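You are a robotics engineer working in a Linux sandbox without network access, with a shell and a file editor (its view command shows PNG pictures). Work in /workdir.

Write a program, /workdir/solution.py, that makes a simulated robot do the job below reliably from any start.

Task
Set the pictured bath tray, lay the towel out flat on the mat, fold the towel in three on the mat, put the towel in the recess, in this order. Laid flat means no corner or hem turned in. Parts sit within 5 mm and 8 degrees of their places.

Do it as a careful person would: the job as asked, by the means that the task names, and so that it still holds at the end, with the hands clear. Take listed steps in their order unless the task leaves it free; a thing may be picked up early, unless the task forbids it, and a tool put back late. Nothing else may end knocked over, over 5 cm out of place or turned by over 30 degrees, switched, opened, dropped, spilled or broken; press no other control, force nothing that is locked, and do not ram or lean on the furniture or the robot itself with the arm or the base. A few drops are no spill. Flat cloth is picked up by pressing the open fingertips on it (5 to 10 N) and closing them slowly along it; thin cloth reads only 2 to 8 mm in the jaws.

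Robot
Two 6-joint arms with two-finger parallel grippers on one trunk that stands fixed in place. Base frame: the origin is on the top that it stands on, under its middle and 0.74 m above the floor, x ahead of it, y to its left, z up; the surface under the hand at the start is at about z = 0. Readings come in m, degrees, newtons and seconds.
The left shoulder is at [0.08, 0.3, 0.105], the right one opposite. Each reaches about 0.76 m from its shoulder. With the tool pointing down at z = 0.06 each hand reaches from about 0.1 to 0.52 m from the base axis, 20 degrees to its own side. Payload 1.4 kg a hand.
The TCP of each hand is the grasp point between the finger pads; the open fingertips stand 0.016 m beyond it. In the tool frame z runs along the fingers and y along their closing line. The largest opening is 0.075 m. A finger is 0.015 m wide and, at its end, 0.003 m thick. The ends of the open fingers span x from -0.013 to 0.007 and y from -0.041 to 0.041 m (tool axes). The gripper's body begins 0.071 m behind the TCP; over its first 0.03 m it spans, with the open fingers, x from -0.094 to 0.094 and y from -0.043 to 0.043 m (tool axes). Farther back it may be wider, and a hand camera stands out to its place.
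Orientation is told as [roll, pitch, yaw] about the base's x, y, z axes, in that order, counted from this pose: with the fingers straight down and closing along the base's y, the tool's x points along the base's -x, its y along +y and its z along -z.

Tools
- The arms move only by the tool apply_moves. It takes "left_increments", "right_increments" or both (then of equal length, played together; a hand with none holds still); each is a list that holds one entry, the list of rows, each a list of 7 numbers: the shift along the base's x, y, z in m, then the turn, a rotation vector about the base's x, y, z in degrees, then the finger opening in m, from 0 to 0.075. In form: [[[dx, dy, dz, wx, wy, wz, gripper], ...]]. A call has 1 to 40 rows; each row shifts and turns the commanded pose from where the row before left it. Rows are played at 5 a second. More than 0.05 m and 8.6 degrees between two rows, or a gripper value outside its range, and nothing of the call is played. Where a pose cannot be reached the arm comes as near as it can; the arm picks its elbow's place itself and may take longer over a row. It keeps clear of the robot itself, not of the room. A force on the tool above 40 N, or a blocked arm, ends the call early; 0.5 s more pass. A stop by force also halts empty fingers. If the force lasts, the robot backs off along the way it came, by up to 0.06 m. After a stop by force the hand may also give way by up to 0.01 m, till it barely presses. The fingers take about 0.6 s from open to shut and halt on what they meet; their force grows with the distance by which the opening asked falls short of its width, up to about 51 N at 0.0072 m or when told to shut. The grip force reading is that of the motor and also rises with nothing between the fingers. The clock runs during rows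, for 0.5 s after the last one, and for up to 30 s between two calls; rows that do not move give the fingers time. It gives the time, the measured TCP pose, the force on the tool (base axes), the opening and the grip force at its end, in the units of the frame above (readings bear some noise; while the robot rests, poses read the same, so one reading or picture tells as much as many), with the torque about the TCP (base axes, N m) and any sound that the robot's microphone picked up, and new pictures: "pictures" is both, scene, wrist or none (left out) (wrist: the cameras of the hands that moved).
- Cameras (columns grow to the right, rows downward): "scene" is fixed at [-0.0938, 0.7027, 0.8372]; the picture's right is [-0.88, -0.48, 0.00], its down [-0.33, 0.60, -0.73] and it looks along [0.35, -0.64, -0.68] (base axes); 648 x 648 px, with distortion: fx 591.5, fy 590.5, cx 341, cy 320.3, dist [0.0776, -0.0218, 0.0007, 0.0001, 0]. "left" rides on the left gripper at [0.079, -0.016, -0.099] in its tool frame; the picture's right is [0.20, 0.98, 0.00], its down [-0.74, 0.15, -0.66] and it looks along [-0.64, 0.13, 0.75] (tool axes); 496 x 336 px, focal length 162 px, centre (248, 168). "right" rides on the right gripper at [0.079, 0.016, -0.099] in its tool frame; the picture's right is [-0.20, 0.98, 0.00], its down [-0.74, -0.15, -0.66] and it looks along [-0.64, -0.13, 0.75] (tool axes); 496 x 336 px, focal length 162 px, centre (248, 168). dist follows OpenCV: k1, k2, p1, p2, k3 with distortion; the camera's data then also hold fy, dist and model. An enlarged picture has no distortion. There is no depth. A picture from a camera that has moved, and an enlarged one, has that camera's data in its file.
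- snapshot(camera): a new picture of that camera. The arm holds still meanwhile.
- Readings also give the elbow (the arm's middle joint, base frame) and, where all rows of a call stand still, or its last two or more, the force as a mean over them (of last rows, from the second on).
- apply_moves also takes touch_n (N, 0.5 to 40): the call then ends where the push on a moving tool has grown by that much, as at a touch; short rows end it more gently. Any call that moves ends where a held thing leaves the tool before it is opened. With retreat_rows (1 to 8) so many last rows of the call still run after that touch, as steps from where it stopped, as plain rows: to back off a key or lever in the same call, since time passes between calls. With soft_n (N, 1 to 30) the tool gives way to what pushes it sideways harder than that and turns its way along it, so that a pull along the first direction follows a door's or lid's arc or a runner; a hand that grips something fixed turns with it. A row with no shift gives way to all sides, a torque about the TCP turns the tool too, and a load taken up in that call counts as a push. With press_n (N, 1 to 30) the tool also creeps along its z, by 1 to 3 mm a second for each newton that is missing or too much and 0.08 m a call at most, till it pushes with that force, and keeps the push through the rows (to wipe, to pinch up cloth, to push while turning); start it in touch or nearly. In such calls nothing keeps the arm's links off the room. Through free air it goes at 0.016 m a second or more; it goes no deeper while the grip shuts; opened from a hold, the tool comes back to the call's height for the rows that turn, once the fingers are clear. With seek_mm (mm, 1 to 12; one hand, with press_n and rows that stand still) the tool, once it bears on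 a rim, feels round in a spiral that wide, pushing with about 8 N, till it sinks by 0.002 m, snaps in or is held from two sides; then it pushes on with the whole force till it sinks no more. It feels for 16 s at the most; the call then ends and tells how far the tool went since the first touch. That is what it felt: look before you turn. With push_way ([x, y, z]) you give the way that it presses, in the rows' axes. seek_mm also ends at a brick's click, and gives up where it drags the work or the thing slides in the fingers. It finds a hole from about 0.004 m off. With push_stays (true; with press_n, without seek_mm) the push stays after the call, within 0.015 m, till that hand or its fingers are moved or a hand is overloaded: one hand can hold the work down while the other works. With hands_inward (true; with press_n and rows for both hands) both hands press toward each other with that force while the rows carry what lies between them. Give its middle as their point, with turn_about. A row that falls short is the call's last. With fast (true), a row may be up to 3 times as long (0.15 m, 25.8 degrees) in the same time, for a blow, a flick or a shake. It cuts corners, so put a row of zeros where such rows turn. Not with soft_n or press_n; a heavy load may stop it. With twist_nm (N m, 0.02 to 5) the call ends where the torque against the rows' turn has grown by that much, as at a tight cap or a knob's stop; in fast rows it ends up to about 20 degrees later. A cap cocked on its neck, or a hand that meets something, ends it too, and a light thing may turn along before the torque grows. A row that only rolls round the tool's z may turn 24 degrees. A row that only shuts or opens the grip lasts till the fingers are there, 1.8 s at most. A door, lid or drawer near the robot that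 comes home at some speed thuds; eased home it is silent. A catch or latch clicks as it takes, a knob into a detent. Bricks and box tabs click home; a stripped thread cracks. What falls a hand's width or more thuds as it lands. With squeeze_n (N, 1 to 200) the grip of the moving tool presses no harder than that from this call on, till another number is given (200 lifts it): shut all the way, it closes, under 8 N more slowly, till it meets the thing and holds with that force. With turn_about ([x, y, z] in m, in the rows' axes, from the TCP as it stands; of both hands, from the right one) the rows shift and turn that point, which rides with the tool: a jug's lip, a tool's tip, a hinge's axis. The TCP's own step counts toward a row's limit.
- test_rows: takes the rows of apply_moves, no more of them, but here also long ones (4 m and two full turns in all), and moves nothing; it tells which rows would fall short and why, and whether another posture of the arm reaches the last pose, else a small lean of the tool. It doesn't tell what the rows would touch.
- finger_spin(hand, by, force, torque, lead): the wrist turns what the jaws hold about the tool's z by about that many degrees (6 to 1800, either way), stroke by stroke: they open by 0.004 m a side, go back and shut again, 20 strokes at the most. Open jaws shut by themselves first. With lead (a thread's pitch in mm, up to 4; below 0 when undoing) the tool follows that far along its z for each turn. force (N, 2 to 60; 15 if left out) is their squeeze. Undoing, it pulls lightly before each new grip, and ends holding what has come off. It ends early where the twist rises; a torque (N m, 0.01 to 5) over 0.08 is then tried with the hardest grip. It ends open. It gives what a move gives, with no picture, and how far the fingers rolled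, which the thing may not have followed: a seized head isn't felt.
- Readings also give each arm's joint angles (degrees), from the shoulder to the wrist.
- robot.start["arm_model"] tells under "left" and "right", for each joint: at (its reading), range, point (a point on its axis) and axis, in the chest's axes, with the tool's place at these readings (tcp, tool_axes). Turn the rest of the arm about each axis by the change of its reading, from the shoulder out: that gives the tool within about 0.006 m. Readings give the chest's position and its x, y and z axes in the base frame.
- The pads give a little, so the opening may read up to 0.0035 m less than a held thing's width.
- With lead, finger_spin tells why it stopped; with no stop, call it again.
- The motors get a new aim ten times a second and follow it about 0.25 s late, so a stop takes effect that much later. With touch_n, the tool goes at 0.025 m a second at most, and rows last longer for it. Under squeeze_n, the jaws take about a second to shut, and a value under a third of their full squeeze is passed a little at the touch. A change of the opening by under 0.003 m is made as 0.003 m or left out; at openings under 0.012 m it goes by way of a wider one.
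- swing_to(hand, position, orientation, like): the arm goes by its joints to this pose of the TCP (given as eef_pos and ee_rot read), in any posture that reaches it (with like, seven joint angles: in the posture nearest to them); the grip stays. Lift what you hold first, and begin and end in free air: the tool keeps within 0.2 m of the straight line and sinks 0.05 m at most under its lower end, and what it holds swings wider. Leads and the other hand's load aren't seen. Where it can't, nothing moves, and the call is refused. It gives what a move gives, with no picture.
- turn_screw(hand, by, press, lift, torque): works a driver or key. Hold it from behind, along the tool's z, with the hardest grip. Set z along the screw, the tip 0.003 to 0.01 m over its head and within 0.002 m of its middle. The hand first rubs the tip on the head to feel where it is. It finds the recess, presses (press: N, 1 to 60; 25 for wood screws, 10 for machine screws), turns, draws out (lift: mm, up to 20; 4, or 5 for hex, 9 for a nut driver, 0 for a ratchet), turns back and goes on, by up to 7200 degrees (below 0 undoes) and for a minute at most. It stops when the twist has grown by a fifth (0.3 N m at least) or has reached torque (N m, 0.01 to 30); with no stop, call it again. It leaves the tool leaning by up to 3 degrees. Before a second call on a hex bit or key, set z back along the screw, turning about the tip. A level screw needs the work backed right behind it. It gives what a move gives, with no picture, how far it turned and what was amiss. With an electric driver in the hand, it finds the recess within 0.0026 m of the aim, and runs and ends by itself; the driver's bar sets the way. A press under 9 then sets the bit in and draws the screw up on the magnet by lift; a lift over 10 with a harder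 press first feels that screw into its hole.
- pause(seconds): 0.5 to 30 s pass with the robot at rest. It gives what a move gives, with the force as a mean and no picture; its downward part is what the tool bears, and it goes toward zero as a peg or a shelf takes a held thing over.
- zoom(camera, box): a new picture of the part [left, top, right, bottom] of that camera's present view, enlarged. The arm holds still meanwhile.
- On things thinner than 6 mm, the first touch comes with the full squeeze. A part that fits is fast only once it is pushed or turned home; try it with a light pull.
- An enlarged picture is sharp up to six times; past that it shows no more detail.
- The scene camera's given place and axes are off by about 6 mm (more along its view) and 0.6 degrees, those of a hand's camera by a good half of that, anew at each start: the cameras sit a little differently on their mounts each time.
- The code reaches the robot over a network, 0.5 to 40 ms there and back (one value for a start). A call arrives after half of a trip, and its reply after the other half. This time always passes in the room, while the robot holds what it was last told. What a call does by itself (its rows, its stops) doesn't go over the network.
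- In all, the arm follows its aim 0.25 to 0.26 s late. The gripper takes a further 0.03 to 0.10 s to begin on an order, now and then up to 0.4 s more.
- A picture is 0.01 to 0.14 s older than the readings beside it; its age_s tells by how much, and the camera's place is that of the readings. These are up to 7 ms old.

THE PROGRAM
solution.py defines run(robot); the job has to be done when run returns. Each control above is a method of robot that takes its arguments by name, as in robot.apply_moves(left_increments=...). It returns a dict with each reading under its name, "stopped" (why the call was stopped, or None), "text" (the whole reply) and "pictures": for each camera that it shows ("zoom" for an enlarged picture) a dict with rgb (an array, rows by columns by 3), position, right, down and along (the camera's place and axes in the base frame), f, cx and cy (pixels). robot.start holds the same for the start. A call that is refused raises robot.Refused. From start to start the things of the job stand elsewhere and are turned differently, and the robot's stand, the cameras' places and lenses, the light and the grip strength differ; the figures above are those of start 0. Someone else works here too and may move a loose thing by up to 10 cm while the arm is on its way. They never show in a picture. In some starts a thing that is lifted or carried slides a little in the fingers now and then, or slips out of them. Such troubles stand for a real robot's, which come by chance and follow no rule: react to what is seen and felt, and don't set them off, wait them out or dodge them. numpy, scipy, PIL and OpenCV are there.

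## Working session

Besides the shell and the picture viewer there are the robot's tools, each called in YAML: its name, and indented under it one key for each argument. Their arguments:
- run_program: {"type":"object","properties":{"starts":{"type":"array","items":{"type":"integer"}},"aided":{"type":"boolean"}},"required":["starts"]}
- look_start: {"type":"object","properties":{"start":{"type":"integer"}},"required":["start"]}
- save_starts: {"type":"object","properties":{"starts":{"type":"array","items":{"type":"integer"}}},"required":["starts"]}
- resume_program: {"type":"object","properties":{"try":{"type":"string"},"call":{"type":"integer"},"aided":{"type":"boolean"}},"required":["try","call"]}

Start 0 reads:
time_s: 0.0
left_eef_pos: [0.3975, 0.295, 0.1149]
left_ee_rot: [-0.5, 0.7, 0.3]
left_ft_force: [-0.5, -0.9, 0.1]
left_ft_torque: [0.01, -0.01, 0.01]
left_gripper_width: 0.0751
left_grasp_force: 0.0
left_joint angles: [0.5, 25.2, 0.0, 76.1, 79.4, 89.5, 0.8]
left_elbow: [0.192, 0.2989, 0.3439]
right_eef_pos: [0.1842, -0.5306, 0.1213]
right_ee_rot: [0.1, 0.5, -0.9]
right_ft_force: [-0.1, 0.3, 0.2]
right_ft_torque: [-0.04, 0.03, 0.0]
right_gripper_width: 0.0751
right_grasp_force: 0.0
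right_joint angles: [-53.7, 3.3, 0.0, 102.1, 74.9, 90.3, -52.9]
right_elbow: [0.0811, -0.328, 0.369]
chest position: [0.0001, -0.0001, 0.1049]
chest axes: [[1.0, 0.0, 0.0], [0.0, 1.0, 0.0], [0.0, 0.0, 1.0]]
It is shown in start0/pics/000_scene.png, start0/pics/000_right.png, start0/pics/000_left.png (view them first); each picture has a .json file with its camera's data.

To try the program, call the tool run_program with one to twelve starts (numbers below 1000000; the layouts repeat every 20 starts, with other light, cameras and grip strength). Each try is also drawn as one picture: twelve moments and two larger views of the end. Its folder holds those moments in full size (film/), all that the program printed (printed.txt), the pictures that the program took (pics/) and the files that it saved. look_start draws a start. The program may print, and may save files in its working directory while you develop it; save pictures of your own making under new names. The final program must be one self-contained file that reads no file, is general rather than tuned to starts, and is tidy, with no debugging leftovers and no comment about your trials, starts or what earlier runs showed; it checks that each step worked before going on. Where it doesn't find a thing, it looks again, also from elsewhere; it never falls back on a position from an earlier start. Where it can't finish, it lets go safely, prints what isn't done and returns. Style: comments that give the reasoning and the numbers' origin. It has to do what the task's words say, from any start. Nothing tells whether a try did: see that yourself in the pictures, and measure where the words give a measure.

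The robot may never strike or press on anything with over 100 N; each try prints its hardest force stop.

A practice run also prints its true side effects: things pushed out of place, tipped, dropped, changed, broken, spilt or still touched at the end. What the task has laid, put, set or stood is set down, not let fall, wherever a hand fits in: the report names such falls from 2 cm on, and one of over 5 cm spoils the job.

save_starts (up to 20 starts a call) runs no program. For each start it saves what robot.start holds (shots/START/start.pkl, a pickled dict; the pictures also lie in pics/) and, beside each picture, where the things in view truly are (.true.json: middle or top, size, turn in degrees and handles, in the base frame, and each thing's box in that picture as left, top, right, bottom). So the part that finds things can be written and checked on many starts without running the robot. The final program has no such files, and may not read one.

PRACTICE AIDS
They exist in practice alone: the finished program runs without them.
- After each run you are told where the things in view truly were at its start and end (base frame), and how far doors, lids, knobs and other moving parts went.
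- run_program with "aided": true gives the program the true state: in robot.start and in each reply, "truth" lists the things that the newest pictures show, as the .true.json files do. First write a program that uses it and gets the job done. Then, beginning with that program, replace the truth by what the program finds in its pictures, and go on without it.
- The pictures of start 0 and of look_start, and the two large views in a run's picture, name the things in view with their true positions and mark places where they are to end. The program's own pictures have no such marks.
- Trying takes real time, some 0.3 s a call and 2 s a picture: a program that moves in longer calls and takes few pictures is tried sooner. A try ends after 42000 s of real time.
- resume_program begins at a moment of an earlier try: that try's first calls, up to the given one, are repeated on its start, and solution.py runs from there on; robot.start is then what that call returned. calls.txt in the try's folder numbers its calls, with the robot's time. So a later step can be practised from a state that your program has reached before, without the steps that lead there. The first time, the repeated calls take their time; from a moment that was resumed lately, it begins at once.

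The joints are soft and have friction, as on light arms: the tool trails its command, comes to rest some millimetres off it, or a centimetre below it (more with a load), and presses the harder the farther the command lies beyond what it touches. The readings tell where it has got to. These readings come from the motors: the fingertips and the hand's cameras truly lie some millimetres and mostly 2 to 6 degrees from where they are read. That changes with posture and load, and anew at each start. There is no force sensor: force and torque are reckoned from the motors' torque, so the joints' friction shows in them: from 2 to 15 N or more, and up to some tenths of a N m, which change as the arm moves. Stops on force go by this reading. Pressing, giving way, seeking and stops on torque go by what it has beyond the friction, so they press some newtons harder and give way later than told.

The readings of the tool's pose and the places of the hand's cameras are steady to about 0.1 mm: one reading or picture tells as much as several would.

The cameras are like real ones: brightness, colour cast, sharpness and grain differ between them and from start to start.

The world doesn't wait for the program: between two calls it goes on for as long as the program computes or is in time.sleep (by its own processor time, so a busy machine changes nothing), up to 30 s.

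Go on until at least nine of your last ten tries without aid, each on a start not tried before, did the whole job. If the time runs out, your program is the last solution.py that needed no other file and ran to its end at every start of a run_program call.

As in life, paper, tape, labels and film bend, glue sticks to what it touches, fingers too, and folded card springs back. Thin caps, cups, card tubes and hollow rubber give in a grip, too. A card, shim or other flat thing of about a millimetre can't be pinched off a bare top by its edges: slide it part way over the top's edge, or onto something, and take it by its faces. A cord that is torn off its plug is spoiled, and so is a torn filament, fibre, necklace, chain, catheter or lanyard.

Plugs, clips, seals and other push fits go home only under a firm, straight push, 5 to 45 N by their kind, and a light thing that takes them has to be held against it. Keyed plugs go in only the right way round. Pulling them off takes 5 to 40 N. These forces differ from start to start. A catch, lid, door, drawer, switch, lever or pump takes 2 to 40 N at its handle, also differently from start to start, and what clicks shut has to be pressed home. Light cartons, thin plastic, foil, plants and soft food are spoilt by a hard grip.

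```bash
cd /workdir; ls -laR . | head -50; cat start0/pics/*.json; nproc; free -g; python3 -c "import cv2, scipy, numpy; print(cv2.__version__, scipy.__version__, numpy.__version__)"
```

```text
.:
total 16
drwxr-xr-x  4 agent agent 4096 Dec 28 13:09 .
drwxr-xr-x 22 root  root  4096 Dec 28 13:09 ..
drwxr-xr-x  2 agent agent 4096 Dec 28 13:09 pics
drwxr-xr-x  3 agent agent 4096 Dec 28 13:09 start0

./pics:
total 8
drwxr-xr-x 2 agent agent 4096 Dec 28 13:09 .
drwxr-xr-x 4 agent agent 4096 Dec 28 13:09 ..

./start0:
total 12
drwxr-xr-x 3 agent agent 4096 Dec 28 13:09 .
drwxr-xr-x 4 agent agent 4096 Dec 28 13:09 ..
drwxr-xr-x 2 agent agent 4096 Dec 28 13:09 pics

./start0/pics:
total 1084
drwxr-xr-x 2 agent agent   4096 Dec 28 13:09 .
drwxr-xr-x 3 agent agent   4096 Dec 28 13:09 ..
-rw-r--r-- 1 agent agent    199 Jan  1  1970 000_left.json
-rw-r--r-- 1 agent agent 249265 Jan  1  1970 000_left.png
-rw-r--r-- 1 agent agent    199 Jan  1  1970 000_right.json
-rw-r--r-- 1 agent agent 261769 Jan  1  1970 000_right.png
-rw-r--r-- 1 agent agent    278 Jan  1  1970 000_scene.json
-rw-r--r-- 1 agent agent 574630 Jan  1  1970 000_scene.png
{"position": [0.3202, 0.2788, 0.2158], "right": [-0.2089, 0.9779, -0.0069], "down": [0.7458, 0.1638, 0.6457], "along": [0.6326, 0.1298, -0.7635], "f": 161.9, "cx": 248.0, "cy": 168.0, "age_s": 0.022}{"position": [0.107, -0.5126, 0.2222], "right": [0.218, 0.9759, -0.0012], "down": [0.7417, -0.1649, 0.6501], "along": [0.6343, -0.1426, -0.7599], "f": 161.9, "cx": 248.0, "cy": 168.0, "age_s": 0.022}{"position": [-0.0938, 0.7027, 0.8372], "right": [-0.8769, -0.4806, 0.0], "down": [-0.3269, 0.5964, -0.7331], "along": [0.3524, -0.6429, -0.6801], "f": 591.5, "cx": 341.0, "cy": 320.3, "fy": 590.5, "dist": [0.0776, -0.0218, 0.0007, 0.0001, 0], "model": "radial",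 "age_s": 0.031}2
               total        used        free      shared  buff/cache   available
Mem:               3           0           3           0           0           3
Swap:              0           0           0
4.12.0 1.16.1 2.3.5
```

View /workdir/start0/pics/000_scene.png

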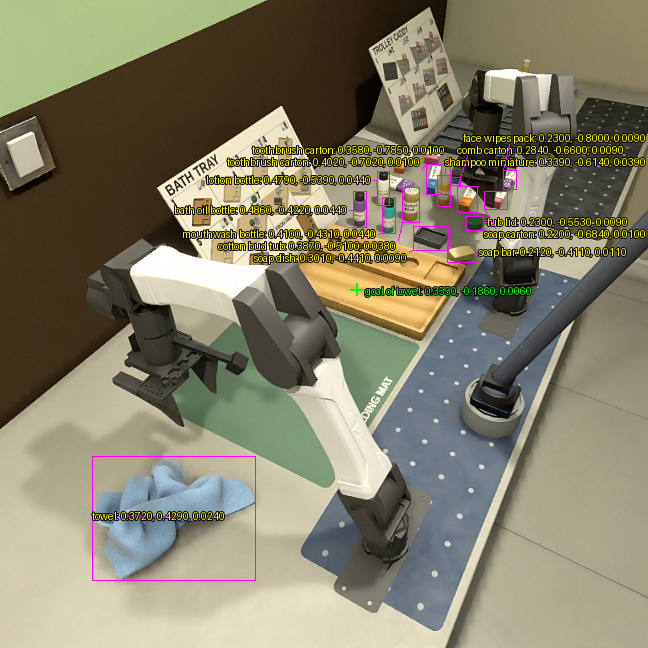

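View /workdir/start0/pics/000_right.png

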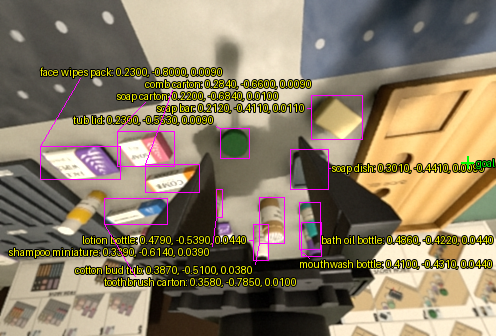

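View /workdir/start0/pics/000_left.png

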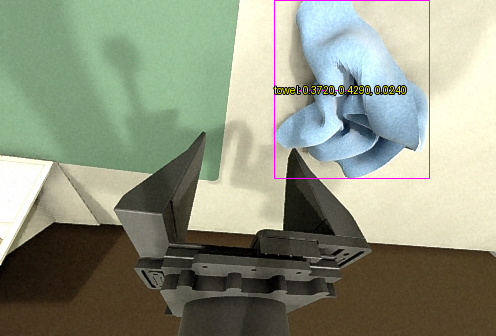

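save_starts:
  starts: [0,1,2,3,4,5,6,7,8,9,10,11,12,13,14,15,16,17,18,19]

```text
shots/0: start.pkl, pics/000_scene.true.json, pics/000_right.true.json, pics/000_left.true.json
shots/1: start.pkl, pics/000_scene.true.json, pics/000_right.true.json, pics/000_left.true.json
shots/2: start.pkl, pics/000_scene.true.json, pics/000_right.true.json, pics/000_left.true.json
shots/3: start.pkl, pics/000_scene.true.json, pics/000_right.true.json, pics/000_left.true.json
shots/4: start.pkl, pics/000_scene.true.json, pics/000_right.true.json, pics/000_left.true.json
shots/5: start.pkl, pics/000_scene.true.json, pics/000_right.true.json, pics/000_left.true.json
shots/6: start.pkl, pics/000_scene.true.json, pics/000_right.true.json, pics/000_left.true.json
shots/7: start.pkl, pics/000_scene.true.json, pics/000_right.true.json, pics/000_left.true.json
shots/8: start.pkl, pics/000_scene.true.json, pics/000_right.true.json, pics/000_left.true.json
shots/9: start.pkl, pics/000_scene.true.json, pics/000_right.true.json, pics/000_left.true.json
shots/10: start.pkl, pics/000_scene.true.json, pics/000_right.true.json, pics/000_left.true.json
shots/11: start.pkl, pics/000_scene.true.json, pics/000_right.true.json, pics/000_left.true.json
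shots/12: start.pkl, pics/000_scene.true.json, pics/000_right.true.json, pics/000_left.true.json
shots/13: start.pkl, pics/000_scene.true.json, pics/000_right.true.json, pics/000_left.true.json
shots/14: start.pkl, pics/000_scene.true.json, pics/000_right.true.json, pics/000_left.true.json
shots/15: start.pkl, pics/000_scene.true.json, pics/000_right.true.json, pics/000_left.true.json
shots/16: start.pkl, pics/000_scene.true.json, pics/000_right.true.json, pics/000_left.true.json
shots/17: start.pkl, pics/000_scene.true.json, pics/000_right.true.json, pics/000_left.true.json
shots/18: start.pkl, pics/000_scene.true.json, pics/000_right.true.json, pics/000_left.true.json
shots/19: start.pkl, pics/000_scene.true.json, pics/000_right.true.json, pics/000_left.true.json
```

```bash
cd /workdir; ls shots/0 shots/0/pics; cat shots/0/pics/000_scene.true.json; echo; cat shots/0/pics/000_right.true.json; echo; python3 -c "
import pickle
d=pickle.load(open('shots/0/start.pkl','rb'))
for k,v in d.items():
    if k=='pictures':
        for c,p in v.items(): print(c,{a:(b if a!='rgb' else b.shape) for a,b in p.items()})
    else: print(k,repr(v))
"
```

```text
shots/0:
pics
start.pkl

shots/0/pics:
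000_left.json
000_left.png
000_left.true.json
000_right.json
000_right.png
000_right.true.json
000_scene.json
000_scene.png
000_scene.true.json
{"time_s": 0.0, "things": [{"name": "bath oil bottle", "centre": [0.486, -0.422, 0.044], "size": [0.03, 0.03, 0.088], "yaw": 71.0, "tilt": 0, "foot_top_z": [0.0, 0.088], "box": [353, 191, 366, 227]}, {"name": "lotion bottle", "centre": [0.479, -0.539, 0.044], "size": [0.03, 0.03, 0.088], "yaw": 110.0, "tilt": 0, "foot_top_z": [0.0, 0.088], "box": [377, 171, 389, 205]}, {"name": "mouthwash bottle", "centre": [0.41, -0.431, 0.044], "size": [0.03, 0.03, 0.088], "yaw": 14.0, "tilt": 0, "foot_top_z": [0.0, 0.088], "box": [382, 197, 395, 233]}, {"name": "cotton bud tub", "centre": [0.387, -0.51, 0.038], "size": [0.04, 0.04, 0.076], "yaw": 107.0, "tilt": 0, "foot_top_z": [0.0, 0.077], "box": [402, 187, 419, 222]}, {"name": "tub lid", "centre": [0.23, -0.553, 0.009], "size": [0.041, 0.041, 0.018], "yaw": -86.0, "tilt": 0, "foot_top_z": [0.0, 0.018], "box": [466, 216, 483, 230]}, {"name": "soap dish", "centre": [0.301, -0.441, 0.009], "size": [0.072, 0.05, 0.018], "yaw": -3.0, "tilt": 0, "foot_top_z": [0.0, 0.018], "box": [413, 226, 448, 250]}, {"name": "soap bar", "centre": [0.212, -0.411, 0.011], "size": [0.055, 0.035, 0.021], "yaw": -128.0, "tilt": 0, "foot_top_z": [0.0, 0.021], "box": [447, 245, 475, 262]}, {"name": "towel", "centre": [0.372, 0.429, 0.024], "corners": [[0.263, 0.344, 0.003], [0.431, 0.344, 0.003], [0.458, 0.462, 0.043], [0.357, 0.526, 0.003]], "top_z": 0.082, "own_corners": [[0.447, 0.475, 0.004], [0.431, 0.344, 0.003], [0.263, 0.344, 0.003], [0.409, 0.511, 0.007]], "lies_open": 0.26, "box": [92, 456, 255, 580]}, {"name": "mat", "top": [0.36, 0.085, 0.0], "size": [0.37, 0.37], "yaw": -90.0}, {"name": "recess", "top":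 [0.355, -0.186, 0.006], "size": [0.135, 0.333], "yaw": -90.0}, {"name": "shampoo miniature", "centre": [0.339, -0.614, 0.039], "size": [0.027, 0.027, 0.078], "yaw": -44.0, "tilt": 0, "foot_top_z": [0.0, 0.078], "box": [437, 175, 450, 206]}, {"name": "soap carton", "centre": [0.22, -0.684, 0.01], "size": [0.058, 0.04, 0.02], "yaw": -87.0, "tilt": 0, "foot_top_z": [0.0, 0.02], "box": [484, 191, 507, 209]}, {"name": "comb carton", "centre": [0.284, -0.66, 0.009], "size": [0.112, 0.028, 0.017], "yaw": -84.0, "tilt": 0, "foot_top_z": [0.0, 0.017], "box": [457, 186, 477, 212]}, {"name": "face wipes pack", "centre": [0.23, -0.8, 0.009], "size": [0.096, 0.052, 0.018], "yaw": -90.0, "tilt": 0, "foot_top_z": [0.0, 0.018], "box": [503, 170, 516, 189]}, {"name": "toothbrush carton", "centre": [0.402, -0.702, 0.01], "size": [0.128, 0.024, 0.02], "yaw": -75.0, "tilt": 0, "foot_top_z": [0.0, 0.02], "box": [426, 164, 441, 194]}, {"name": "toothbrush carton", "centre": [0.358, -0.785, 0.01], "size": [0.128, 0.024, 0.02], "yaw": -80.0, "tilt": 0, "foot_top_z": [0.0, 0.02], "box": [451, 177, 460, 185]}]}
{"time_s": 0.0, "things": [{"name": "bath oil bottle", "centre": [0.486, -0.422, 0.044], "size": [0.03, 0.03, 0.088], "yaw": 71.0, "tilt": 0, "foot_top_z": [0.0, 0.088], "box": [301, 222, 321, 256]}, {"name": "lotion bottle", "centre": [0.479, -0.539, 0.044], "size": [0.03, 0.03, 0.088], "yaw": 110.0, "tilt": 0, "foot_top_z": [0.0, 0.088], "box": [253, 224, 268, 260]}, {"name": "mouthwash bottle", "centre": [0.41, -0.431, 0.044], "size": [0.03, 0.03, 0.088], "yaw": 14.0, "tilt": 0, "foot_top_z": [0.0, 0.088], "box": [299, 202, 320, 249]}, {"name": "cotton bud tub", "centre": [0.387, -0.51, 0.038], "size": [0.04, 0.04, 0.076], "yaw": 107.0, "tilt": 0, "foot_top_z": [0.0, 0.077], "box": [259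, 197, 284, 243]}, {"name": "tub lid", "centre": [0.23, -0.553, 0.009], "size": [0.041, 0.041, 0.018], "yaw": -86.0, "tilt": 0, "foot_top_z": [0.0, 0.018], "box": [220, 128, 249, 158]}, {"name": "soap dish", "centre": [0.301, -0.441, 0.009], "size": [0.072, 0.05, 0.018], "yaw": -3.0, "tilt": 0, "foot_top_z": [0.0, 0.018], "box": [290, 149, 328, 189]}, {"name": "soap bar", "centre": [0.212, -0.411, 0.011], "size": [0.055, 0.035, 0.021], "yaw": -128.0, "tilt": 0, "foot_top_z": [0.0, 0.021], "box": [311, 95, 362, 139]}, {"name": "towel", "centre": [0.372, 0.429, 0.024], "corners": [[0.263, 0.344, 0.003], [0.431, 0.344, 0.003], [0.458, 0.462, 0.043], [0.357, 0.526, 0.003]], "top_z": 0.082, "own_corners": [[0.447, 0.475, 0.004], [0.431, 0.344, 0.003], [0.263, 0.344, 0.003], [0.409, 0.511, 0.007]], "lies_open": 0.26}, {"name": "mat", "top": [0.36, 0.085, 0.0], "size": [0.37, 0.37], "yaw": -90.0}, {"name": "recess", "top": [0.355, -0.186, 0.006], "size": [0.135, 0.333], "yaw": -90.0}, {"name": "shampoo miniature", "centre": [0.339, -0.614, 0.039], "size": [0.027, 0.027, 0.078], "yaw": -44.0, "tilt": 0, "foot_top_z": [0.0, 0.078], "box": [216, 189, 222, 217]}, {"name": "soap carton", "centre": [0.22, -0.684, 0.01], "size": [0.058, 0.04, 0.02], "yaw": -87.0, "tilt": 0, "foot_top_z": [0.0, 0.02], "box": [117, 131, 174, 166]}, {"name": "comb carton", "centre": [0.284, -0.66, 0.009], "size": [0.112, 0.028, 0.017], "yaw": -84.0, "tilt": 0, "foot_top_z": [0.0, 0.017], "box": [145, 164, 199, 192]}, {"name": "face wipes pack", "centre": [0.23, -0.8, 0.009], "size": [0.096, 0.052, 0.018], "yaw": -90.0, "tilt": 0, "foot_top_z": [0.0, 0.018], "box": [40, 146, 120, 179]}, {"name": "toothbrush carton", "centre": [0.402, -0.702, 0.01], "size": [0.128, 0.024, 0.02], "yaw": -75.0, "tilt": 0, "foot_top_z":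 [0.0, 0.02]}, {"name": "toothbrush carton", "centre": [0.358, -0.785, 0.01], "size": [0.128, 0.024, 0.02], "yaw": -80.0, "tilt": 0, "foot_top_z": [0.0, 0.02], "box": [104, 198, 167, 224]}]}
stopped None
text 'time_s: 0.0\nleft_eef_pos: [0.3975, 0.295, 0.1149]\nleft_ee_rot: [-0.5, 0.7, 0.3]\nleft_ft_force: [-0.5, -0.9, 0.1]\nleft_ft_torque: [0.01, -0.01, 0.01]\nleft_gripper_width: 0.0751\nleft_grasp_force: 0.0\nleft_joint angles: [0.5, 25.2, 0.0, 76.1, 79.4, 89.5, 0.8]\nleft_elbow: [0.192, 0.2989, 0.3439]\nright_eef_pos: [0.1842, -0.5306, 0.1213]\nright_ee_rot: [0.1, 0.5, -0.9]\nright_ft_force: [-0.1, 0.3, 0.2]\nright_ft_torque: [-0.04, 0.03, 0.0]\nright_gripper_width: 0.0751\nright_grasp_force: 0.0\nright_joint angles: [-53.7, 3.3, 0.0, 102.1, 74.9, 90.3, -52.9]\nright_elbow: [0.0811, -0.328, 0.369]\nchest position: [0.0001, -0.0001, 0.1049]\nchest axes: [[1.0, 0.0, 0.0], [0.0, 1.0, 0.0], [0.0, 0.0, 1.0]]'
time_s 0.0
left_eef_pos [0.3975, 0.295, 0.1149]
left_ee_rot [-0.5, 0.7, 0.3]
left_ft_force [-0.5, -0.9, 0.1]
left_ft_torque [0.01, -0.01, 0.01]
left_gripper_width 0.0751
left_grasp_force 0.0
left_joint angles [0.5, 25.2, 0.0, 76.1, 79.4, 89.5, 0.8]
left_elbow [0.192, 0.2989, 0.3439]
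right_eef_pos [0.1842, -0.5306, 0.1213]
right_ee_rot [0.1, 0.5, -0.9]
right_ft_force [-0.1, 0.3, 0.2]
right_ft_torque [-0.04, 0.03, 0.0]
right_gripper_width 0.0751
right_grasp_force 0.0
right_joint angles [-53.7, 3.3, 0.0, 102.1, 74.9, 90.3, -52.9]
right_elbow [0.0811, -0.328, 0.369]
chest position [0.0001, -0.0001, 0.1049]
chest axes [[1.0, 0.0, 0.0], [0.0, 1.0, 0.0], [0.0, 0.0, 1.0]]
scene {'position': array([-0.0938,  0.7027,  0.8372]), 'right': array([-0.8769, -0.4806,  0.    ]), 'down': array([-0.3269,  0.5964, -0.7331]), 'along': array([ 0.3524, -0.6429, -0.6801]), 'f': 591.5, 'cx': 341.0, 'cy': 320.3, 'fy': 590.5, 'dist': array([ 0.0776, -0.0218,  0.0007,  0.0001,  0.    ]), 'model': 'radial', 'age_s': 0.031, 'rgb': (648, 648, 3)}
right {'position': array([ 0.107 , -0.5126,  0.2222]), 'right': array([ 0.218 ,  0.9759, -0.0012]), 'down': array([ 0.7417, -0.1649,  0.6501]), 'along': array([ 0.6343, -0.1426, -0.7599]), 'f': 161.9, 'cx': 248.0, 'cy': 168.0, 'age_s': 0.022, 'rgb': (336, 496, 3)}
left {'position': array([0.3202, 0.2788, 0.2158]), 'right': array([-0.2089,  0.9779, -0.0069]), 'down': array([0.7458, 0.1638, 0.6457]), 'along': array([ 0.6326,  0.1298, -0.7635]), 'f': 161.9, 'cx': 248.0, 'cy': 168.0, 'age_s': 0.022, 'rgb': (336, 496, 3)}
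arm_model {'left': {'at': [0.47, 25.2, 0.0, 76.15, 79.36, 89.46, 0.82], 'range': [[-148.0, 173.0], [-88.0, 118.0], [0.0, 0.0], [2.0, 175.0], [-88.0, 88.0], [2.0, 178.0], [-118.0, 118.0]], 'point': [[0.06, 0.3, -0.0409], [0.08, 0.2998, 0.0], [0.08, 0.2998, 0.0], [0.1924, 0.2989, 0.2389], [0.4444, 0.2968, 0.2496], [0.483, 0.2965, 0.1751], [0.4431, 0.2965, 0.1403]], 'axis': [[0.0, 0.0, -1.0], [0.0082, 1.0, 0.0], [0.0, 0.0, 0.0], [0.0082, 1.0, 0.0], [0.0082, 1.0, 0.0], [0.9999, -0.0082, -0.0122], [0.0123, 0.0093, 0.9999]], 'slides': [False, False, False, False, False, False, False], 'tcp': [0.3974, 0.295, 0.0098], 'tool_axes': [[-0.9999, -0.0061, 0.0124], [-0.0062, 0.9999, -0.0093], [-0.0123, -0.0093, -0.9999]]}, 'right': {'at': [-53.74, 3.31, 0.0, 102.15, 74.88, 90.33, -52.85], 'range': [[-148.0, 173.0], [-88.0, 118.0], [0.0, 0.0], [2.0, 175.0], [-88.0, 88.0], [2.0, 178.0], [-118.0, 118.0]], 'point': [[0.06, -0.3, -0.0409], [0.0718, -0.3161, 0.0], [0.0718, -0.3161, 0.0], [0.0809, -0.3284, 0.2636], [0.23, -0.5317, 0.2561], [0.2531, -0.5632, 0.1819], [0.2294, -0.5313, 0.1468]], 'axis': [[0.0, 0.0, 1.0], [0.8064, 0.5914, 0.0], [0.0, 0.0, 0.0], [0.8064, 0.5914, 0.0], [0.8064, 0.5914, 0.0], [-0.5914, 0.8063, 0.0059], [-0.0082, 0.0013, -1.0]], 'slides': [False, False, False, False, False, False, False], 'tcp': [0.1843, -0.5305, 0.0162], 'tool_axes': [[-0.9998, 0.0155, 0.0082], [0.0155, 0.9999, 0.0012], [-0.0082, 0.0013, -1.0]]}}
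```

```bash
cd /workdir; mkdir -p v; python3 -c "
import cv2,numpy as np
for g in range(5):
    ims=[cv2.imread(f'shots/{i}/pics/000_scene.png') for i in range(4*g,4*g+4)]
    print([i.shape for i in ims])
    cv2.imwrite(f'v/scenes{g}.png',np.vstack([np.hstack(ims[:2]),np.hstack(ims[2:])]))
"
```

```text
[(648, 648, 3), (648, 648, 3), (648, 648, 3), (648, 648, 3)]
[(648, 648, 3), (648, 648, 3), (648, 648, 3), (648, 648, 3)]
[(648, 648, 3), (648, 648, 3), (648, 648, 3), (648, 648, 3)]
[(648, 648, 3), (648, 648, 3), (648, 648, 3), (648, 648, 3)]
[(648, 648, 3), (648, 648, 3), (648, 648, 3), (648, 648, 3)]
```

View /workdir/v/scenes0.png

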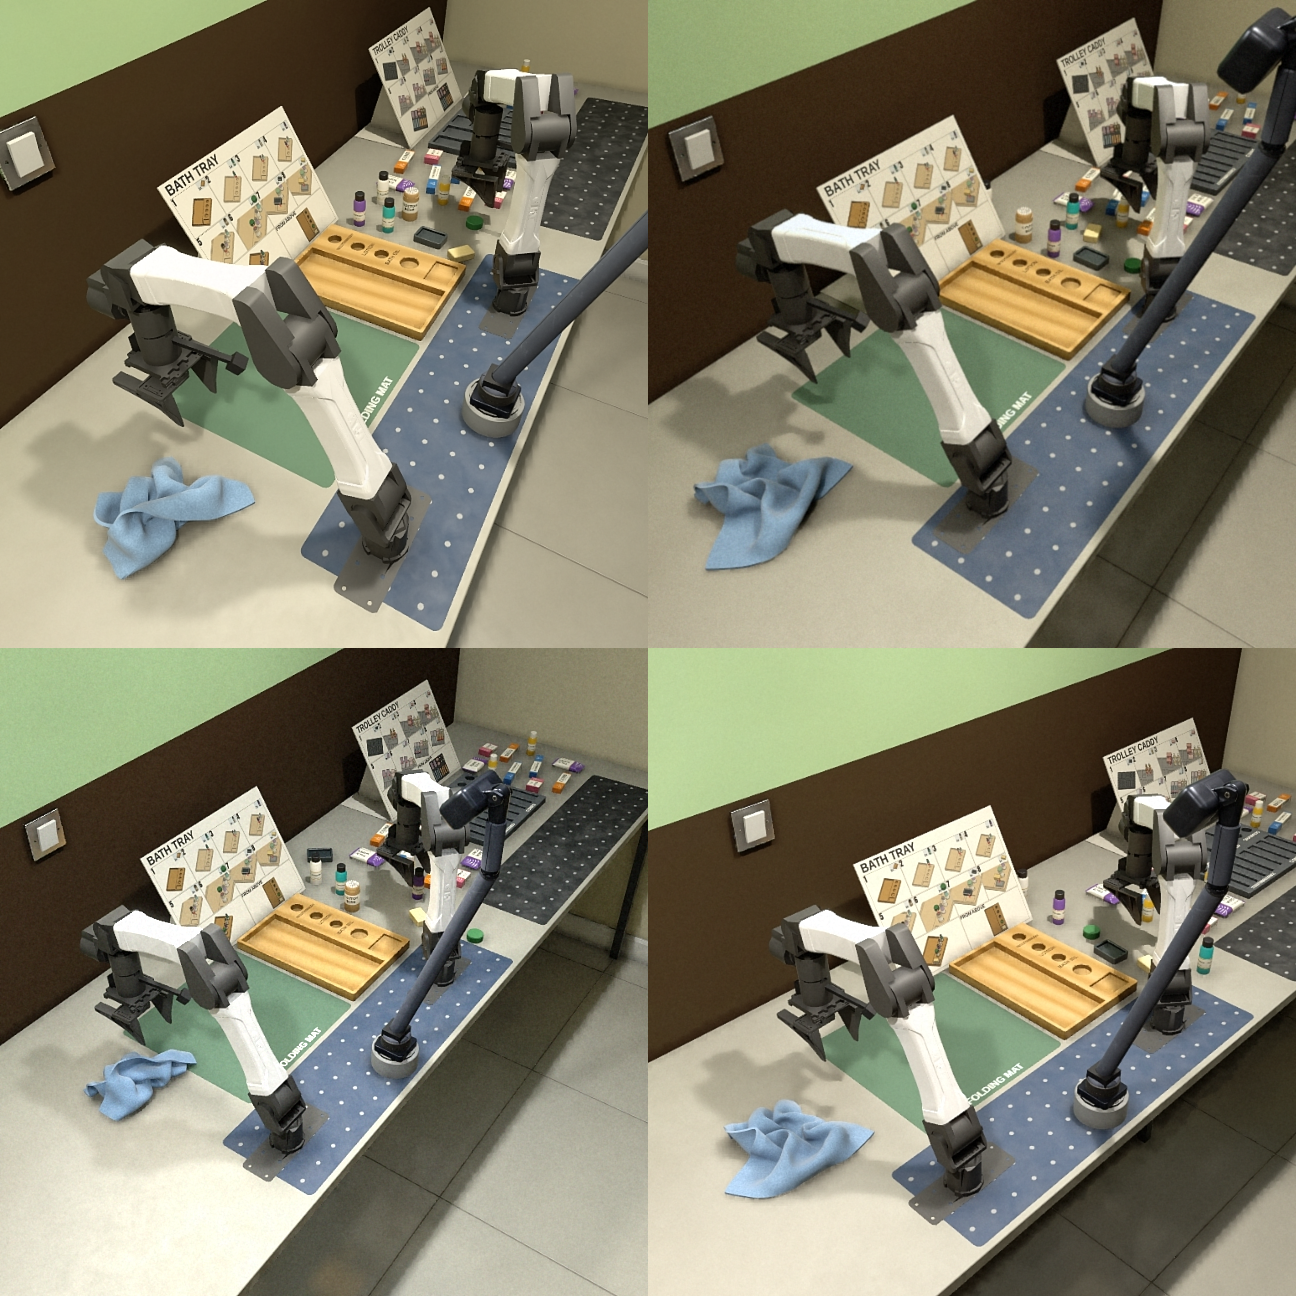

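View /workdir/v/scenes1.png

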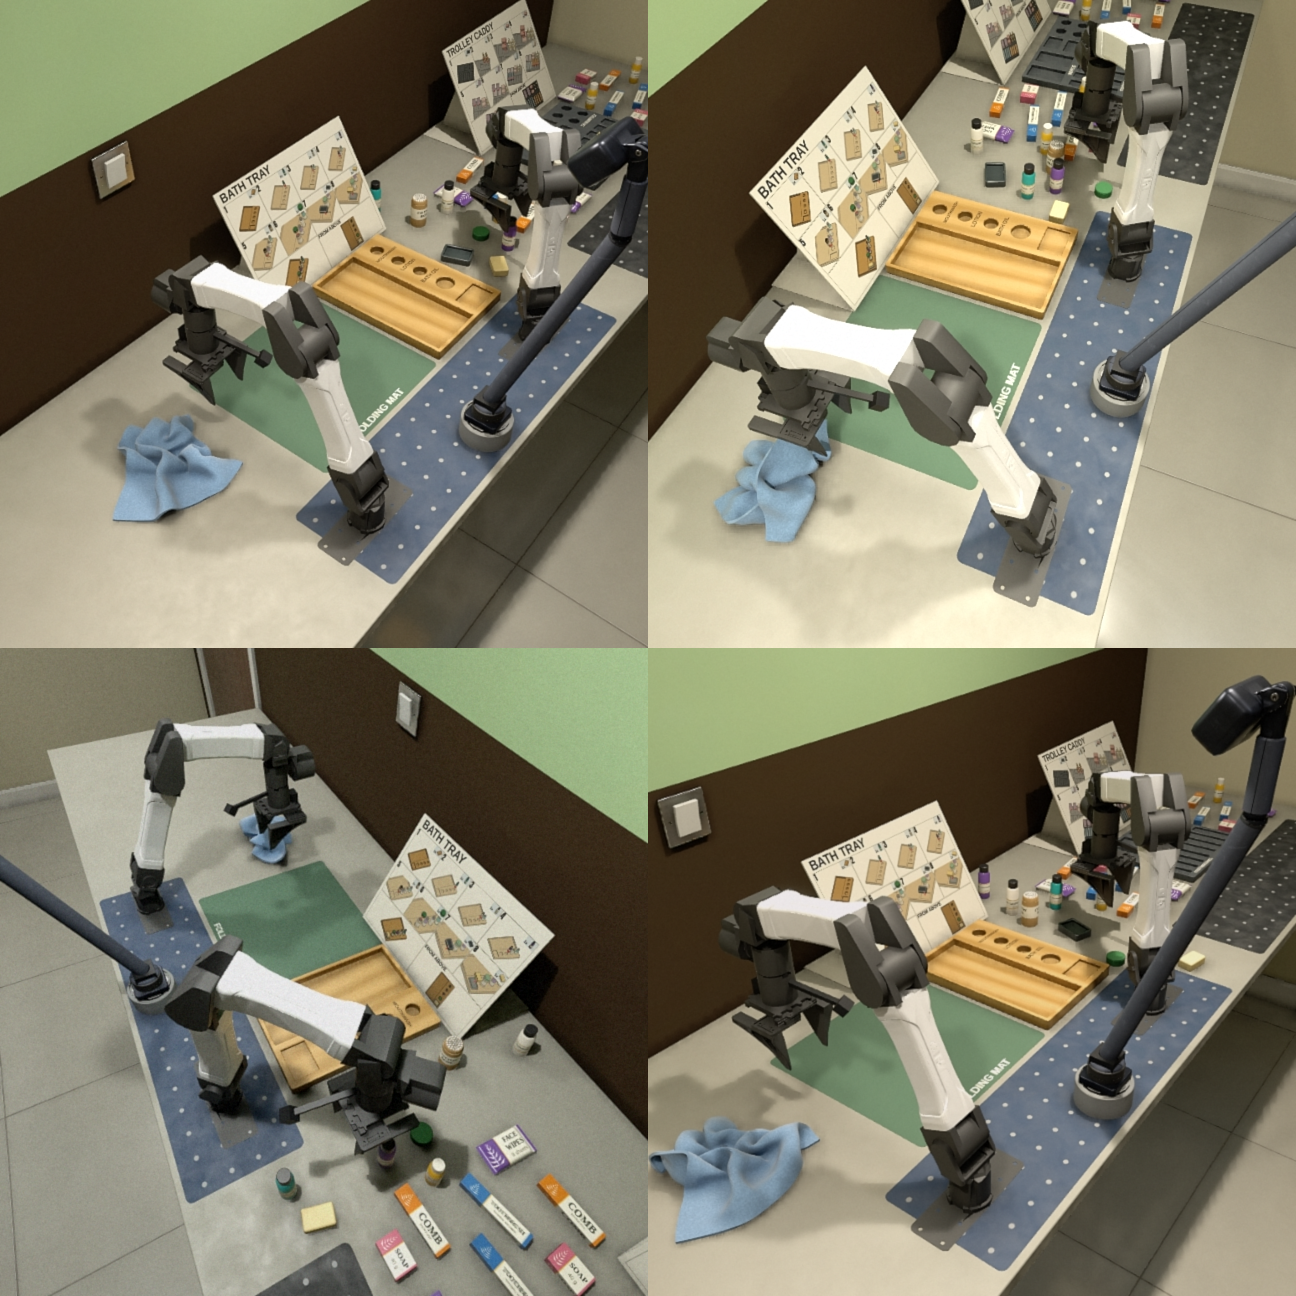

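```bash
cd /workdir; python3 -c "
import cv2,numpy as np
ims=[cv2.resize(cv2.imread(f'shots/{i}/pics/000_scene.png'),(432,432),interpolation=cv2.INTER_AREA) for i in range(8,20)]
cv2.imwrite('v/s.png',np.vstack([np.hstack(ims[4*k:4*k+4]) for k in range(3)]))
"
python3 - <<'E'
import json,pickle,numpy as np
for i in range(20):
    d=pickle.load(open(f'/workdir/shots/{i}/start.pkl','rb'))
    T={}
    for c in ['scene','left','right']:
        for t in json.load(open(f'/workdir/shots/{i}/pics/000_{c}.true.json'))['things']:
            T[t['name']]=t
    s=d['pictures']['scene']
    print(i,'cam',s['position'],s['f'],'L',d['left_eef_pos'],'R',d['right_eef_pos'], list(d['pictures']))
    print('   mat',T['mat']['top'],T['mat']['yaw'],T['mat']['size'],'rec',T['recess']['top'],T['recess']['yaw'],T['recess']['size'],'towel',T.get('towel',{}).get('centre'))
    print('   ',[(n[:6],T[n]['centre'][:2]) if n in T else (n,None) for n in ['bath oil bottle','lotion bottle','mouthwash bottle','cotton bud tub','tub lid','soap dish','soap bar']])
E
```

```text
0 cam [-0.0938  0.7027  0.8372] 591.5 L [0.3975, 0.295, 0.1149] R [0.1842, -0.5306, 0.1213] ['scene', 'right', 'left']
   mat [0.36, 0.085, 0.0] -90.0 [0.37, 0.37] rec [0.355, -0.186, 0.006] -90.0 [0.135, 0.333] towel [0.372, 0.429, 0.024]
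    [('bath o', [0.486, -0.422]), ('lotion', [0.479, -0.539]), ('mouthw', [0.41, -0.431]), ('cotton', [0.387, -0.51]), ('tub li', [0.23, -0.553]), ('soap d', [0.301, -0.441]), ('soap b', [0.212, -0.411])]
1 cam [-0.4075  0.9266  0.9869] 767.0 L [0.3975, 0.2947, 0.1106] R [0.2097, -0.5167, 0.1203] ['scene', 'right', 'left']Traceback (most recent call last):
  File "<stdin>", line 10, in <module>
KeyError: 'mat'
```

View /workdir/v/s.png

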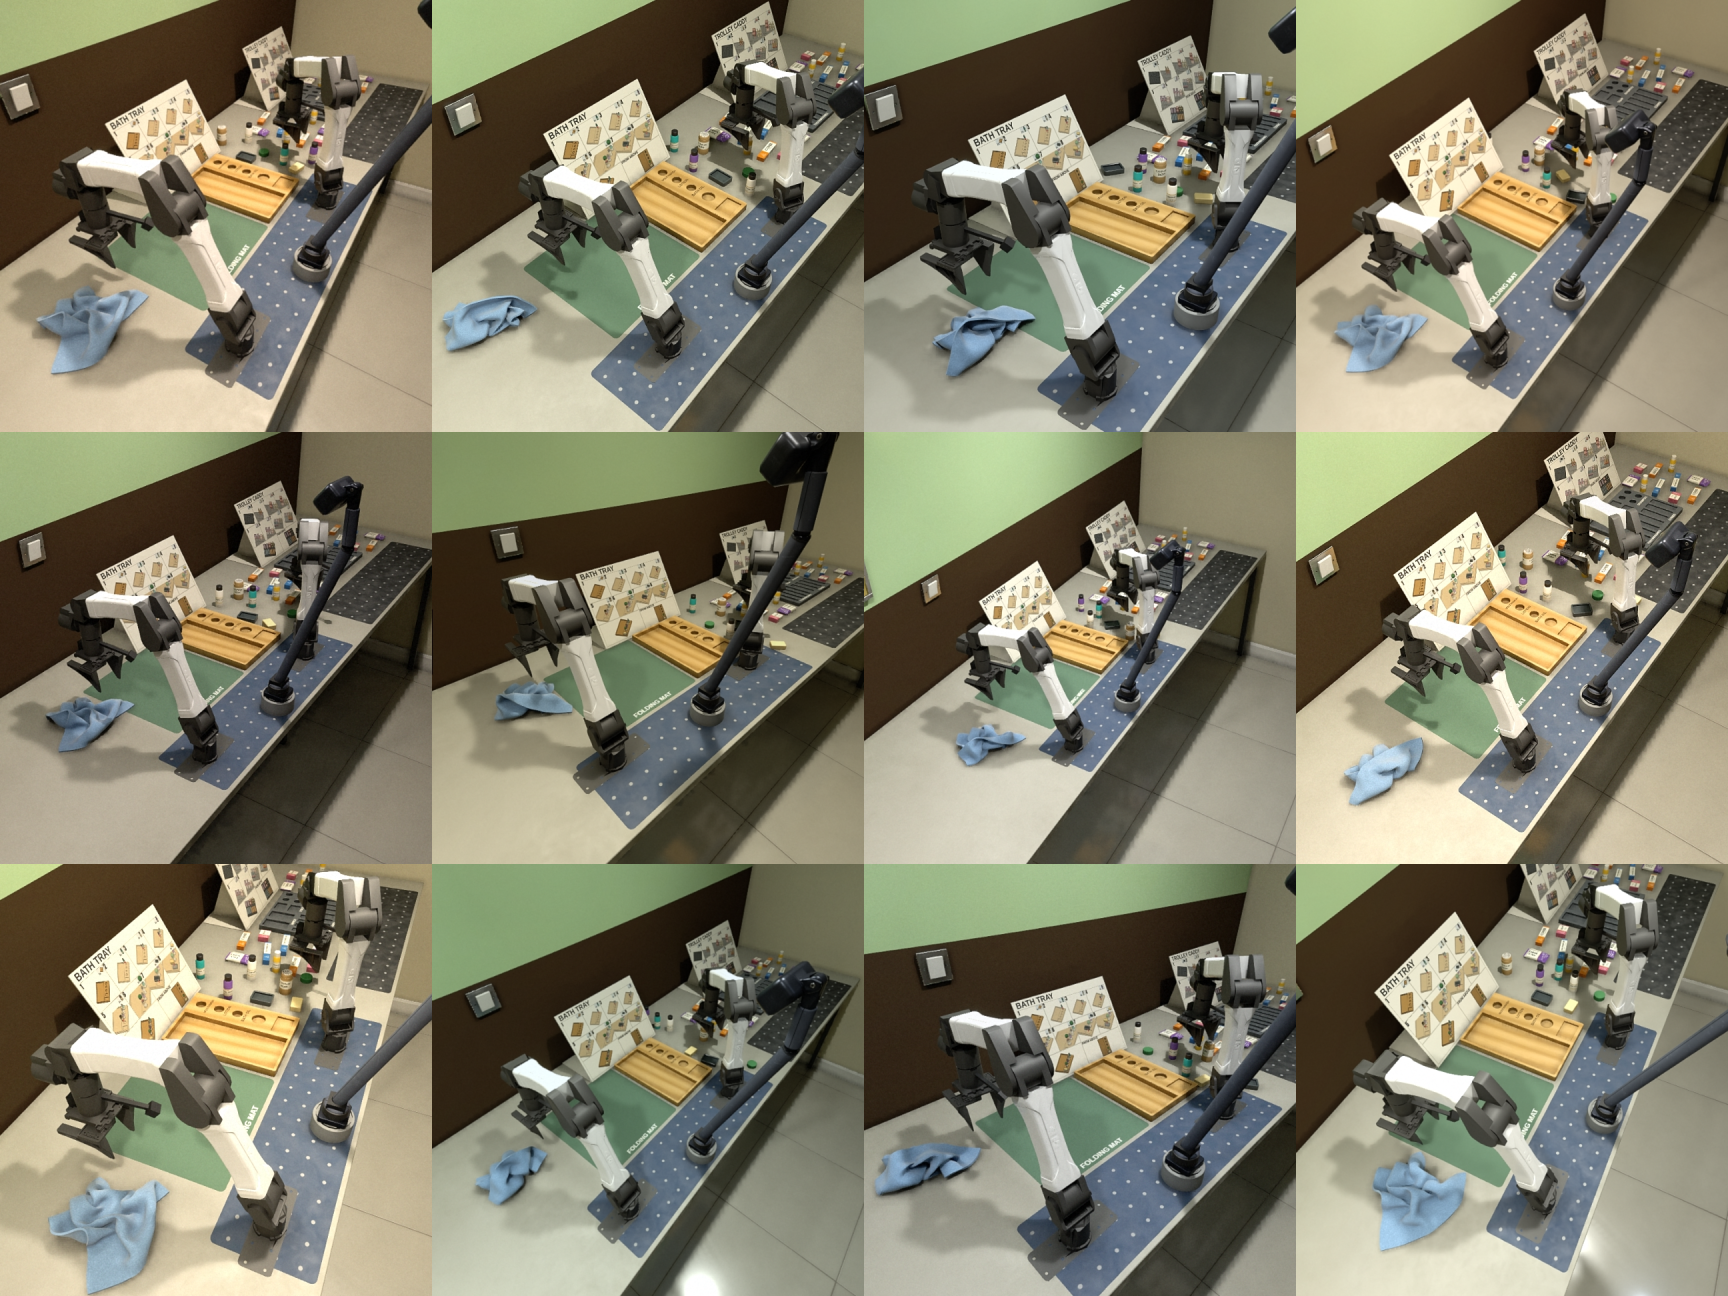

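```bash
cd /workdir; python3 - <<'E'
import json,pickle,numpy as np
for i in range(20):
    d=pickle.load(open(f'/workdir/shots/{i}/start.pkl','rb'))
    T={}
    for c in ['scene','left','right']:
        for t in json.load(open(f'/workdir/shots/{i}/pics/000_{c}.true.json'))['things']:
            T[t['name']]=t
    s=d['pictures']['scene']
    print(i,'cam',s['position'],s['f'],'R',d['right_eef_pos'])
    g=lambda n,k:T.get(n,{}).get(k)
    print('   mat',g('mat','top'),g('mat','yaw'),'rec',g('recess','top'),g('recess','yaw'),g('recess','size'),'towel',g('towel','centre'))
    print('   ',' '.join(f"{n[:6]}{T[n]['centre'][:2]}" if n in T else n+':-' for n in ['bath oil bottle','lotion bottle','mouthwash bottle','cotton bud tub','tub lid','soap dish','soap bar']))
E
cat > solution.py <<'E'
import numpy as np, cv2, json
def run(robot):
    print(robot.start.get('truth'))
    L=[[0,0.03,0.02,0,0,0,0.075]]*8
    R=[[0,0.0,0.02,0,0,0,0.075]]*8
    r=robot.apply_moves(left_increments=[L],right_increments=[R],pictures='both')
    print(r['text'])
    for b in ([740-648,860-648,1000-648+0,1120-648],):
        pass
    z=robot.zoom(camera='scene',box=[350,160,560,370])
    z=robot.zoom(camera='scene',box=[355,240,465,350])
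    z=robot.zoom(camera='scene',box=[405,290,515,400])
    z=robot.zoom(camera='scene',box=[240,280,460,460])
    print({k:v for k,v in z['pictures']['zoom'].items() if k!='rgb'}, z['pictures']['zoom']['rgb'].shape)
    print(z['text'])
E
```

```text
0 cam [-0.0938  0.7027  0.8372] 591.5 R [0.1842, -0.5306, 0.1213]
   mat [0.36, 0.085, 0.0] -90.0 rec [0.355, -0.186, 0.006] -90.0 [0.135, 0.333] towel [0.372, 0.429, 0.024]
    bath o[0.486, -0.422] lotion[0.479, -0.539] mouthw[0.41, -0.431] cotton[0.387, -0.51] tub li[0.23, -0.553] soap d[0.301, -0.441] soap b[0.212, -0.411]
1 cam [-0.4075  0.9266  0.9869] 767.0 R [0.2097, -0.5167, 0.1203]
   mat None None rec [0.305, -0.136, 0.006] -90.0 [0.135, 0.333] towel [0.35, 0.502, 0.019]
    bath o[0.354, -0.358] lotion[0.591, -0.419] mouthw[0.384, -0.487] cotton[0.447, -0.372] tub li[0.179, -0.414] soap d[0.271, -0.385] soap b[0.32, -0.477]
2 cam [-0.657  1.169  1.374] 892.1 R [0.2388, -0.4948, 0.122]
   mat [0.36, 0.085, 0.0] -90.0 rec [0.355, -0.186, 0.006] -90.0 [0.135, 0.333] towel [0.402, 0.363, 0.023]
    bath o[0.275, -0.555] lotion[0.537, -0.455] mouthw[0.454, -0.454] cotton[0.39, -0.412] tub li[0.064, -0.482] soap d[0.601, -0.561] soap b[0.218, -0.467]
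3 cam [-0.6893  1.0202  1.1827] 892.1 R [0.2426, -0.4906, 0.1227]
   mat [0.36, 0.085, 0.0] -90.0 rec [0.355, -0.186, 0.006] -90.0 [0.135, 0.333] towel [0.345, 0.466, 0.018]
    bath o[0.49, -0.45] lotion[0.627, -0.465] mouthw[0.116, -0.522] cotton[0.194, -0.531] tub li[0.394, -0.462] soap d[0.308, -0.427] soap b[0.208, -0.444]
4 cam [-0.4941  1.0634  1.3299] 892.1 R [0.2406, -0.4933, 0.1217]
   mat [0.36, 0.085, 0.0] -90.0 rec [0.355, -0.186, 0.006] -90.0 [0.135, 0.333] towel [0.426, 0.434, 0.016]
    bath o[0.265, -0.532] lotion[0.465, -0.569] mouthw[0.61, -0.457] cotton[0.494, -0.483] tub li[0.342, -0.533] soap d[0.34, -0.425] soap b[0.24, -0.448]
5 cam [0.0088 0.63   0.9993] 617.4 R [0.1719, -0.5481, 0.1167]
   mat [0.36, 0.085, 0.0] -90.0 rec [0.355, -0.186, 0.006] -90.0 [0.135, 0.333] towel [0.473, 0.364, 0.024]
    bath o[0.273, -0.487] lotion[0.5, -0.556] mouthw[0.329, -0.446] cotton[0.297, -0.554] tub li[0.166, -0.52] soap d[0.422, -0.479] soap b[0.24, -0.41]
6 cam [ 0.0807 -0.7759  0.9218] 488.9 R [0.2257, -0.5042, 0.122]
   mat [0.36, 0.085, 0.0] -90.0 rec [0.355, -0.186, 0.006] -90.0 [0.135, 0.333] towel [0.433, 0.442, 0.02]
    bath o[0.28, -0.549] lotion[0.644, -0.483] mouthw[0.104, -0.517] cotton[0.496, -0.438] tub li[0.362, -0.542] soap d[0.284, -0.425] soap b[0.133, -0.581]
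7 cam [-0.4276  0.9332  0.9101] 769.4 R [0.24, -0.4931, 0.1221]
   mat [0.36, 0.085, 0.0] -90.0 rec [0.355, -0.186, 0.006] -90.0 [0.135, 0.333] towel [0.396, 0.475, 0.018]
    bath o[0.614, -0.495] lotion[0.507, -0.466] mouthw[0.435, -0.552] cotton[0.443, -0.446] tub li[0.193, -0.412] soap d[0.333, -0.47] soap b[0.054, -0.497]
8 cam [-0.1539  0.7186  0.7969] 559.7 R [0.2417, -0.4919, 0.1218]
   mat [0.36, 0.085, 0.0] -90.0 rec [0.355, -0.186, 0.006] -90.0 [0.135, 0.333] towel [0.403, 0.432, 0.018]
    bath o[0.193, -0.521] lotion[0.48, -0.536] mouthw[0.284, -0.456] cotton[0.57, -0.47] tub li[0.38, -0.482] soap d[0.425, -0.414] soap b[0.224, -0.44]
9 cam [-0.3476  0.8482  1.1354] 755.7 R [0.2858, -0.444, 0.1228]
   mat [0.36, 0.185, 0.0] -90.0 rec [0.355, -0.086, 0.006] -90.0 [0.135, 0.333] towel [0.473, 0.549, 0.022]
    bath o[0.433, -0.308] lotion[0.212, -0.326] mouthw[0.556, -0.356] cotton[0.47, -0.418] tub li[0.27, -0.412] soap d[0.33, -0.327] soap b[0.152, -0.485]
10 cam [-0.3759  0.9507  0.9036] 848.5 R [0.1797, -0.5319, 0.1212]
   mat [0.36, 0.085, 0.0] -90.0 rec [0.355, -0.186, 0.006] -90.0 [0.135, 0.333] towel [0.353, 0.34, 0.023]
    bath o[0.466, -0.536] lotion[0.286, -0.406] mouthw[0.415, -0.42] cotton[0.389, -0.515] tub li[0.303, -0.473] soap d[0.551, -0.483] soap b[0.213, -0.479]
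11 cam [-0.5277  1.0476  1.446 ] 892.1 R [0.245, -0.4881, 0.1223]
   mat [0.36, 0.085, 0.0] -90.0 rec [0.355, -0.186, 0.006] -90.0 [0.135, 0.333] towel [0.394, 0.435, 0.017]
    bath o[0.463, -0.45] lotion[0.648, -0.463] mouthw[0.342, -0.411] cotton[0.442, -0.514] tub li[0.107, -0.478] soap d[0.215, -0.416] soap b[0.316, -0.488]
12 cam [-0.6389  1.2864  1.0978] 892.1 R [0.1627, -0.5522, 0.1169]
   mat [0.36, 0.085, 0.0] -90.0 rec [0.355, -0.186, 0.006] -90.0 [0.135, 0.333] towel [0.434, 0.366, 0.018]
    bath o[0.147, -0.561] lotion[0.502, -0.445] mouthw[0.39, -0.511] cotton[0.473, -0.543] tub li[0.222, -0.531] soap d[0.352, -0.412] soap b[0.256, -0.407]
13 cam [-0.4227  0.6109  0.7131] 499.2 R [0.1787, -0.5317, 0.1212]
   mat [0.31, 0.085, 0.0] -90.0 rec [0.305, -0.186, 0.006] -90.0 [0.135, 0.333] towel [0.402, 0.356, 0.022]
    bath o[0.151, -0.457] lotion[0.215, -0.405] mouthw[0.476, -0.475] cotton[0.368, -0.55] tub li[0.334, -0.425] soap d[0.237, -0.511] soap b[0.046, -0.482]
14 cam [-0.7679  1.5966  1.5138] 892.1 R [0.2366, -0.4955, 0.122]
   mat [0.36, 0.085, 0.0] -90.0 rec [0.355, -0.186, 0.006] -90.0 [0.135, 0.333] towel [0.337, 0.457, 0.02]
    bath o[0.512, -0.503] lotion[0.401, -0.398] mouthw[0.409, -0.494] cotton[0.198, -0.408] tub li[0.127, -0.545] soap d[0.316, -0.454] soap b[0.114, -0.476]
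15 cam [-0.4589  1.074   1.4695] 892.1 R [0.2838, -0.4472, 0.1223]
   mat [0.36, 0.185, 0.0] -90.0 rec [0.355, -0.086, 0.006] -90.0 [0.135, 0.333] towel [0.371, 0.553, 0.02]
    bath o[0.483, -0.306] lotion[0.383, -0.316] mouthw[0.639, -0.388] cotton[0.548, -0.432] tub li[0.24, -0.436] soap d[0.247, -0.335] soap b[0.123, -0.488]
16 cam [-0.0048  0.7271  0.8678] 661.4 R [0.18, -0.532, 0.1204]
   mat [0.36, 0.085, 0.0] -90.0 rec [0.355, -0.186, 0.006] -90.0 [0.135, 0.333] towel [0.365, 0.42, 0.019]
    bath o[0.437, -0.4] lotion[0.405, -0.538] mouthw[0.57, -0.475] cotton[0.272, -0.505] tub li[0.224, -0.601] soap d[0.327, -0.43] soap b[0.214, -0.44]
17 cam [-0.269   0.5626  0.9624] 478.3 R [0.2463, -0.4883, 0.1223]
   mat [0.36, 0.085, 0.0] -90.0 rec [0.355, -0.186, 0.006] -90.0 [0.135, 0.333] towel [0.426, 0.451, 0.024]
    bath o[0.649, -0.472] lotion[0.506, -0.482] mouthw[0.57, -0.462] cotton[0.336, -0.529] tub li[0.067, -0.503] soap d[0.225, -0.411] soap b[0.325, -0.405]
18 cam [-0.3012  0.5988  0.6926] 541.8 R [0.2492, -0.4851, 0.1217]
   mat [0.36, 0.085, 0.0] -90.0 rec [0.355, -0.186, 0.006] -90.0 [0.135, 0.333] towel [0.464, 0.448, 0.02]
    bath o[0.367, -0.477] lotion[0.554, -0.487] mouthw[0.259, -0.407] cotton[0.268, -0.559] tub li[0.46, -0.444] soap d[0.083, -0.5] soap b[0.19, -0.406]
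19 cam [-0.01    0.5975  1.0193] 579.8 R [0.2052, -0.5191, 0.1208]
   mat [0.36, 0.135, 0.0] -90.0 rec [0.355, -0.136, 0.006] -90.0 [0.135, 0.333] towel [0.374, 0.429, 0.017]
    bath o[0.41, -0.444] lotion[0.284, -0.471] mouthw[0.359, -0.506] cotton[0.552, -0.451] tub li[0.182, -0.478] soap d[0.368, -0.375] soap b[0.255, -0.38]
```

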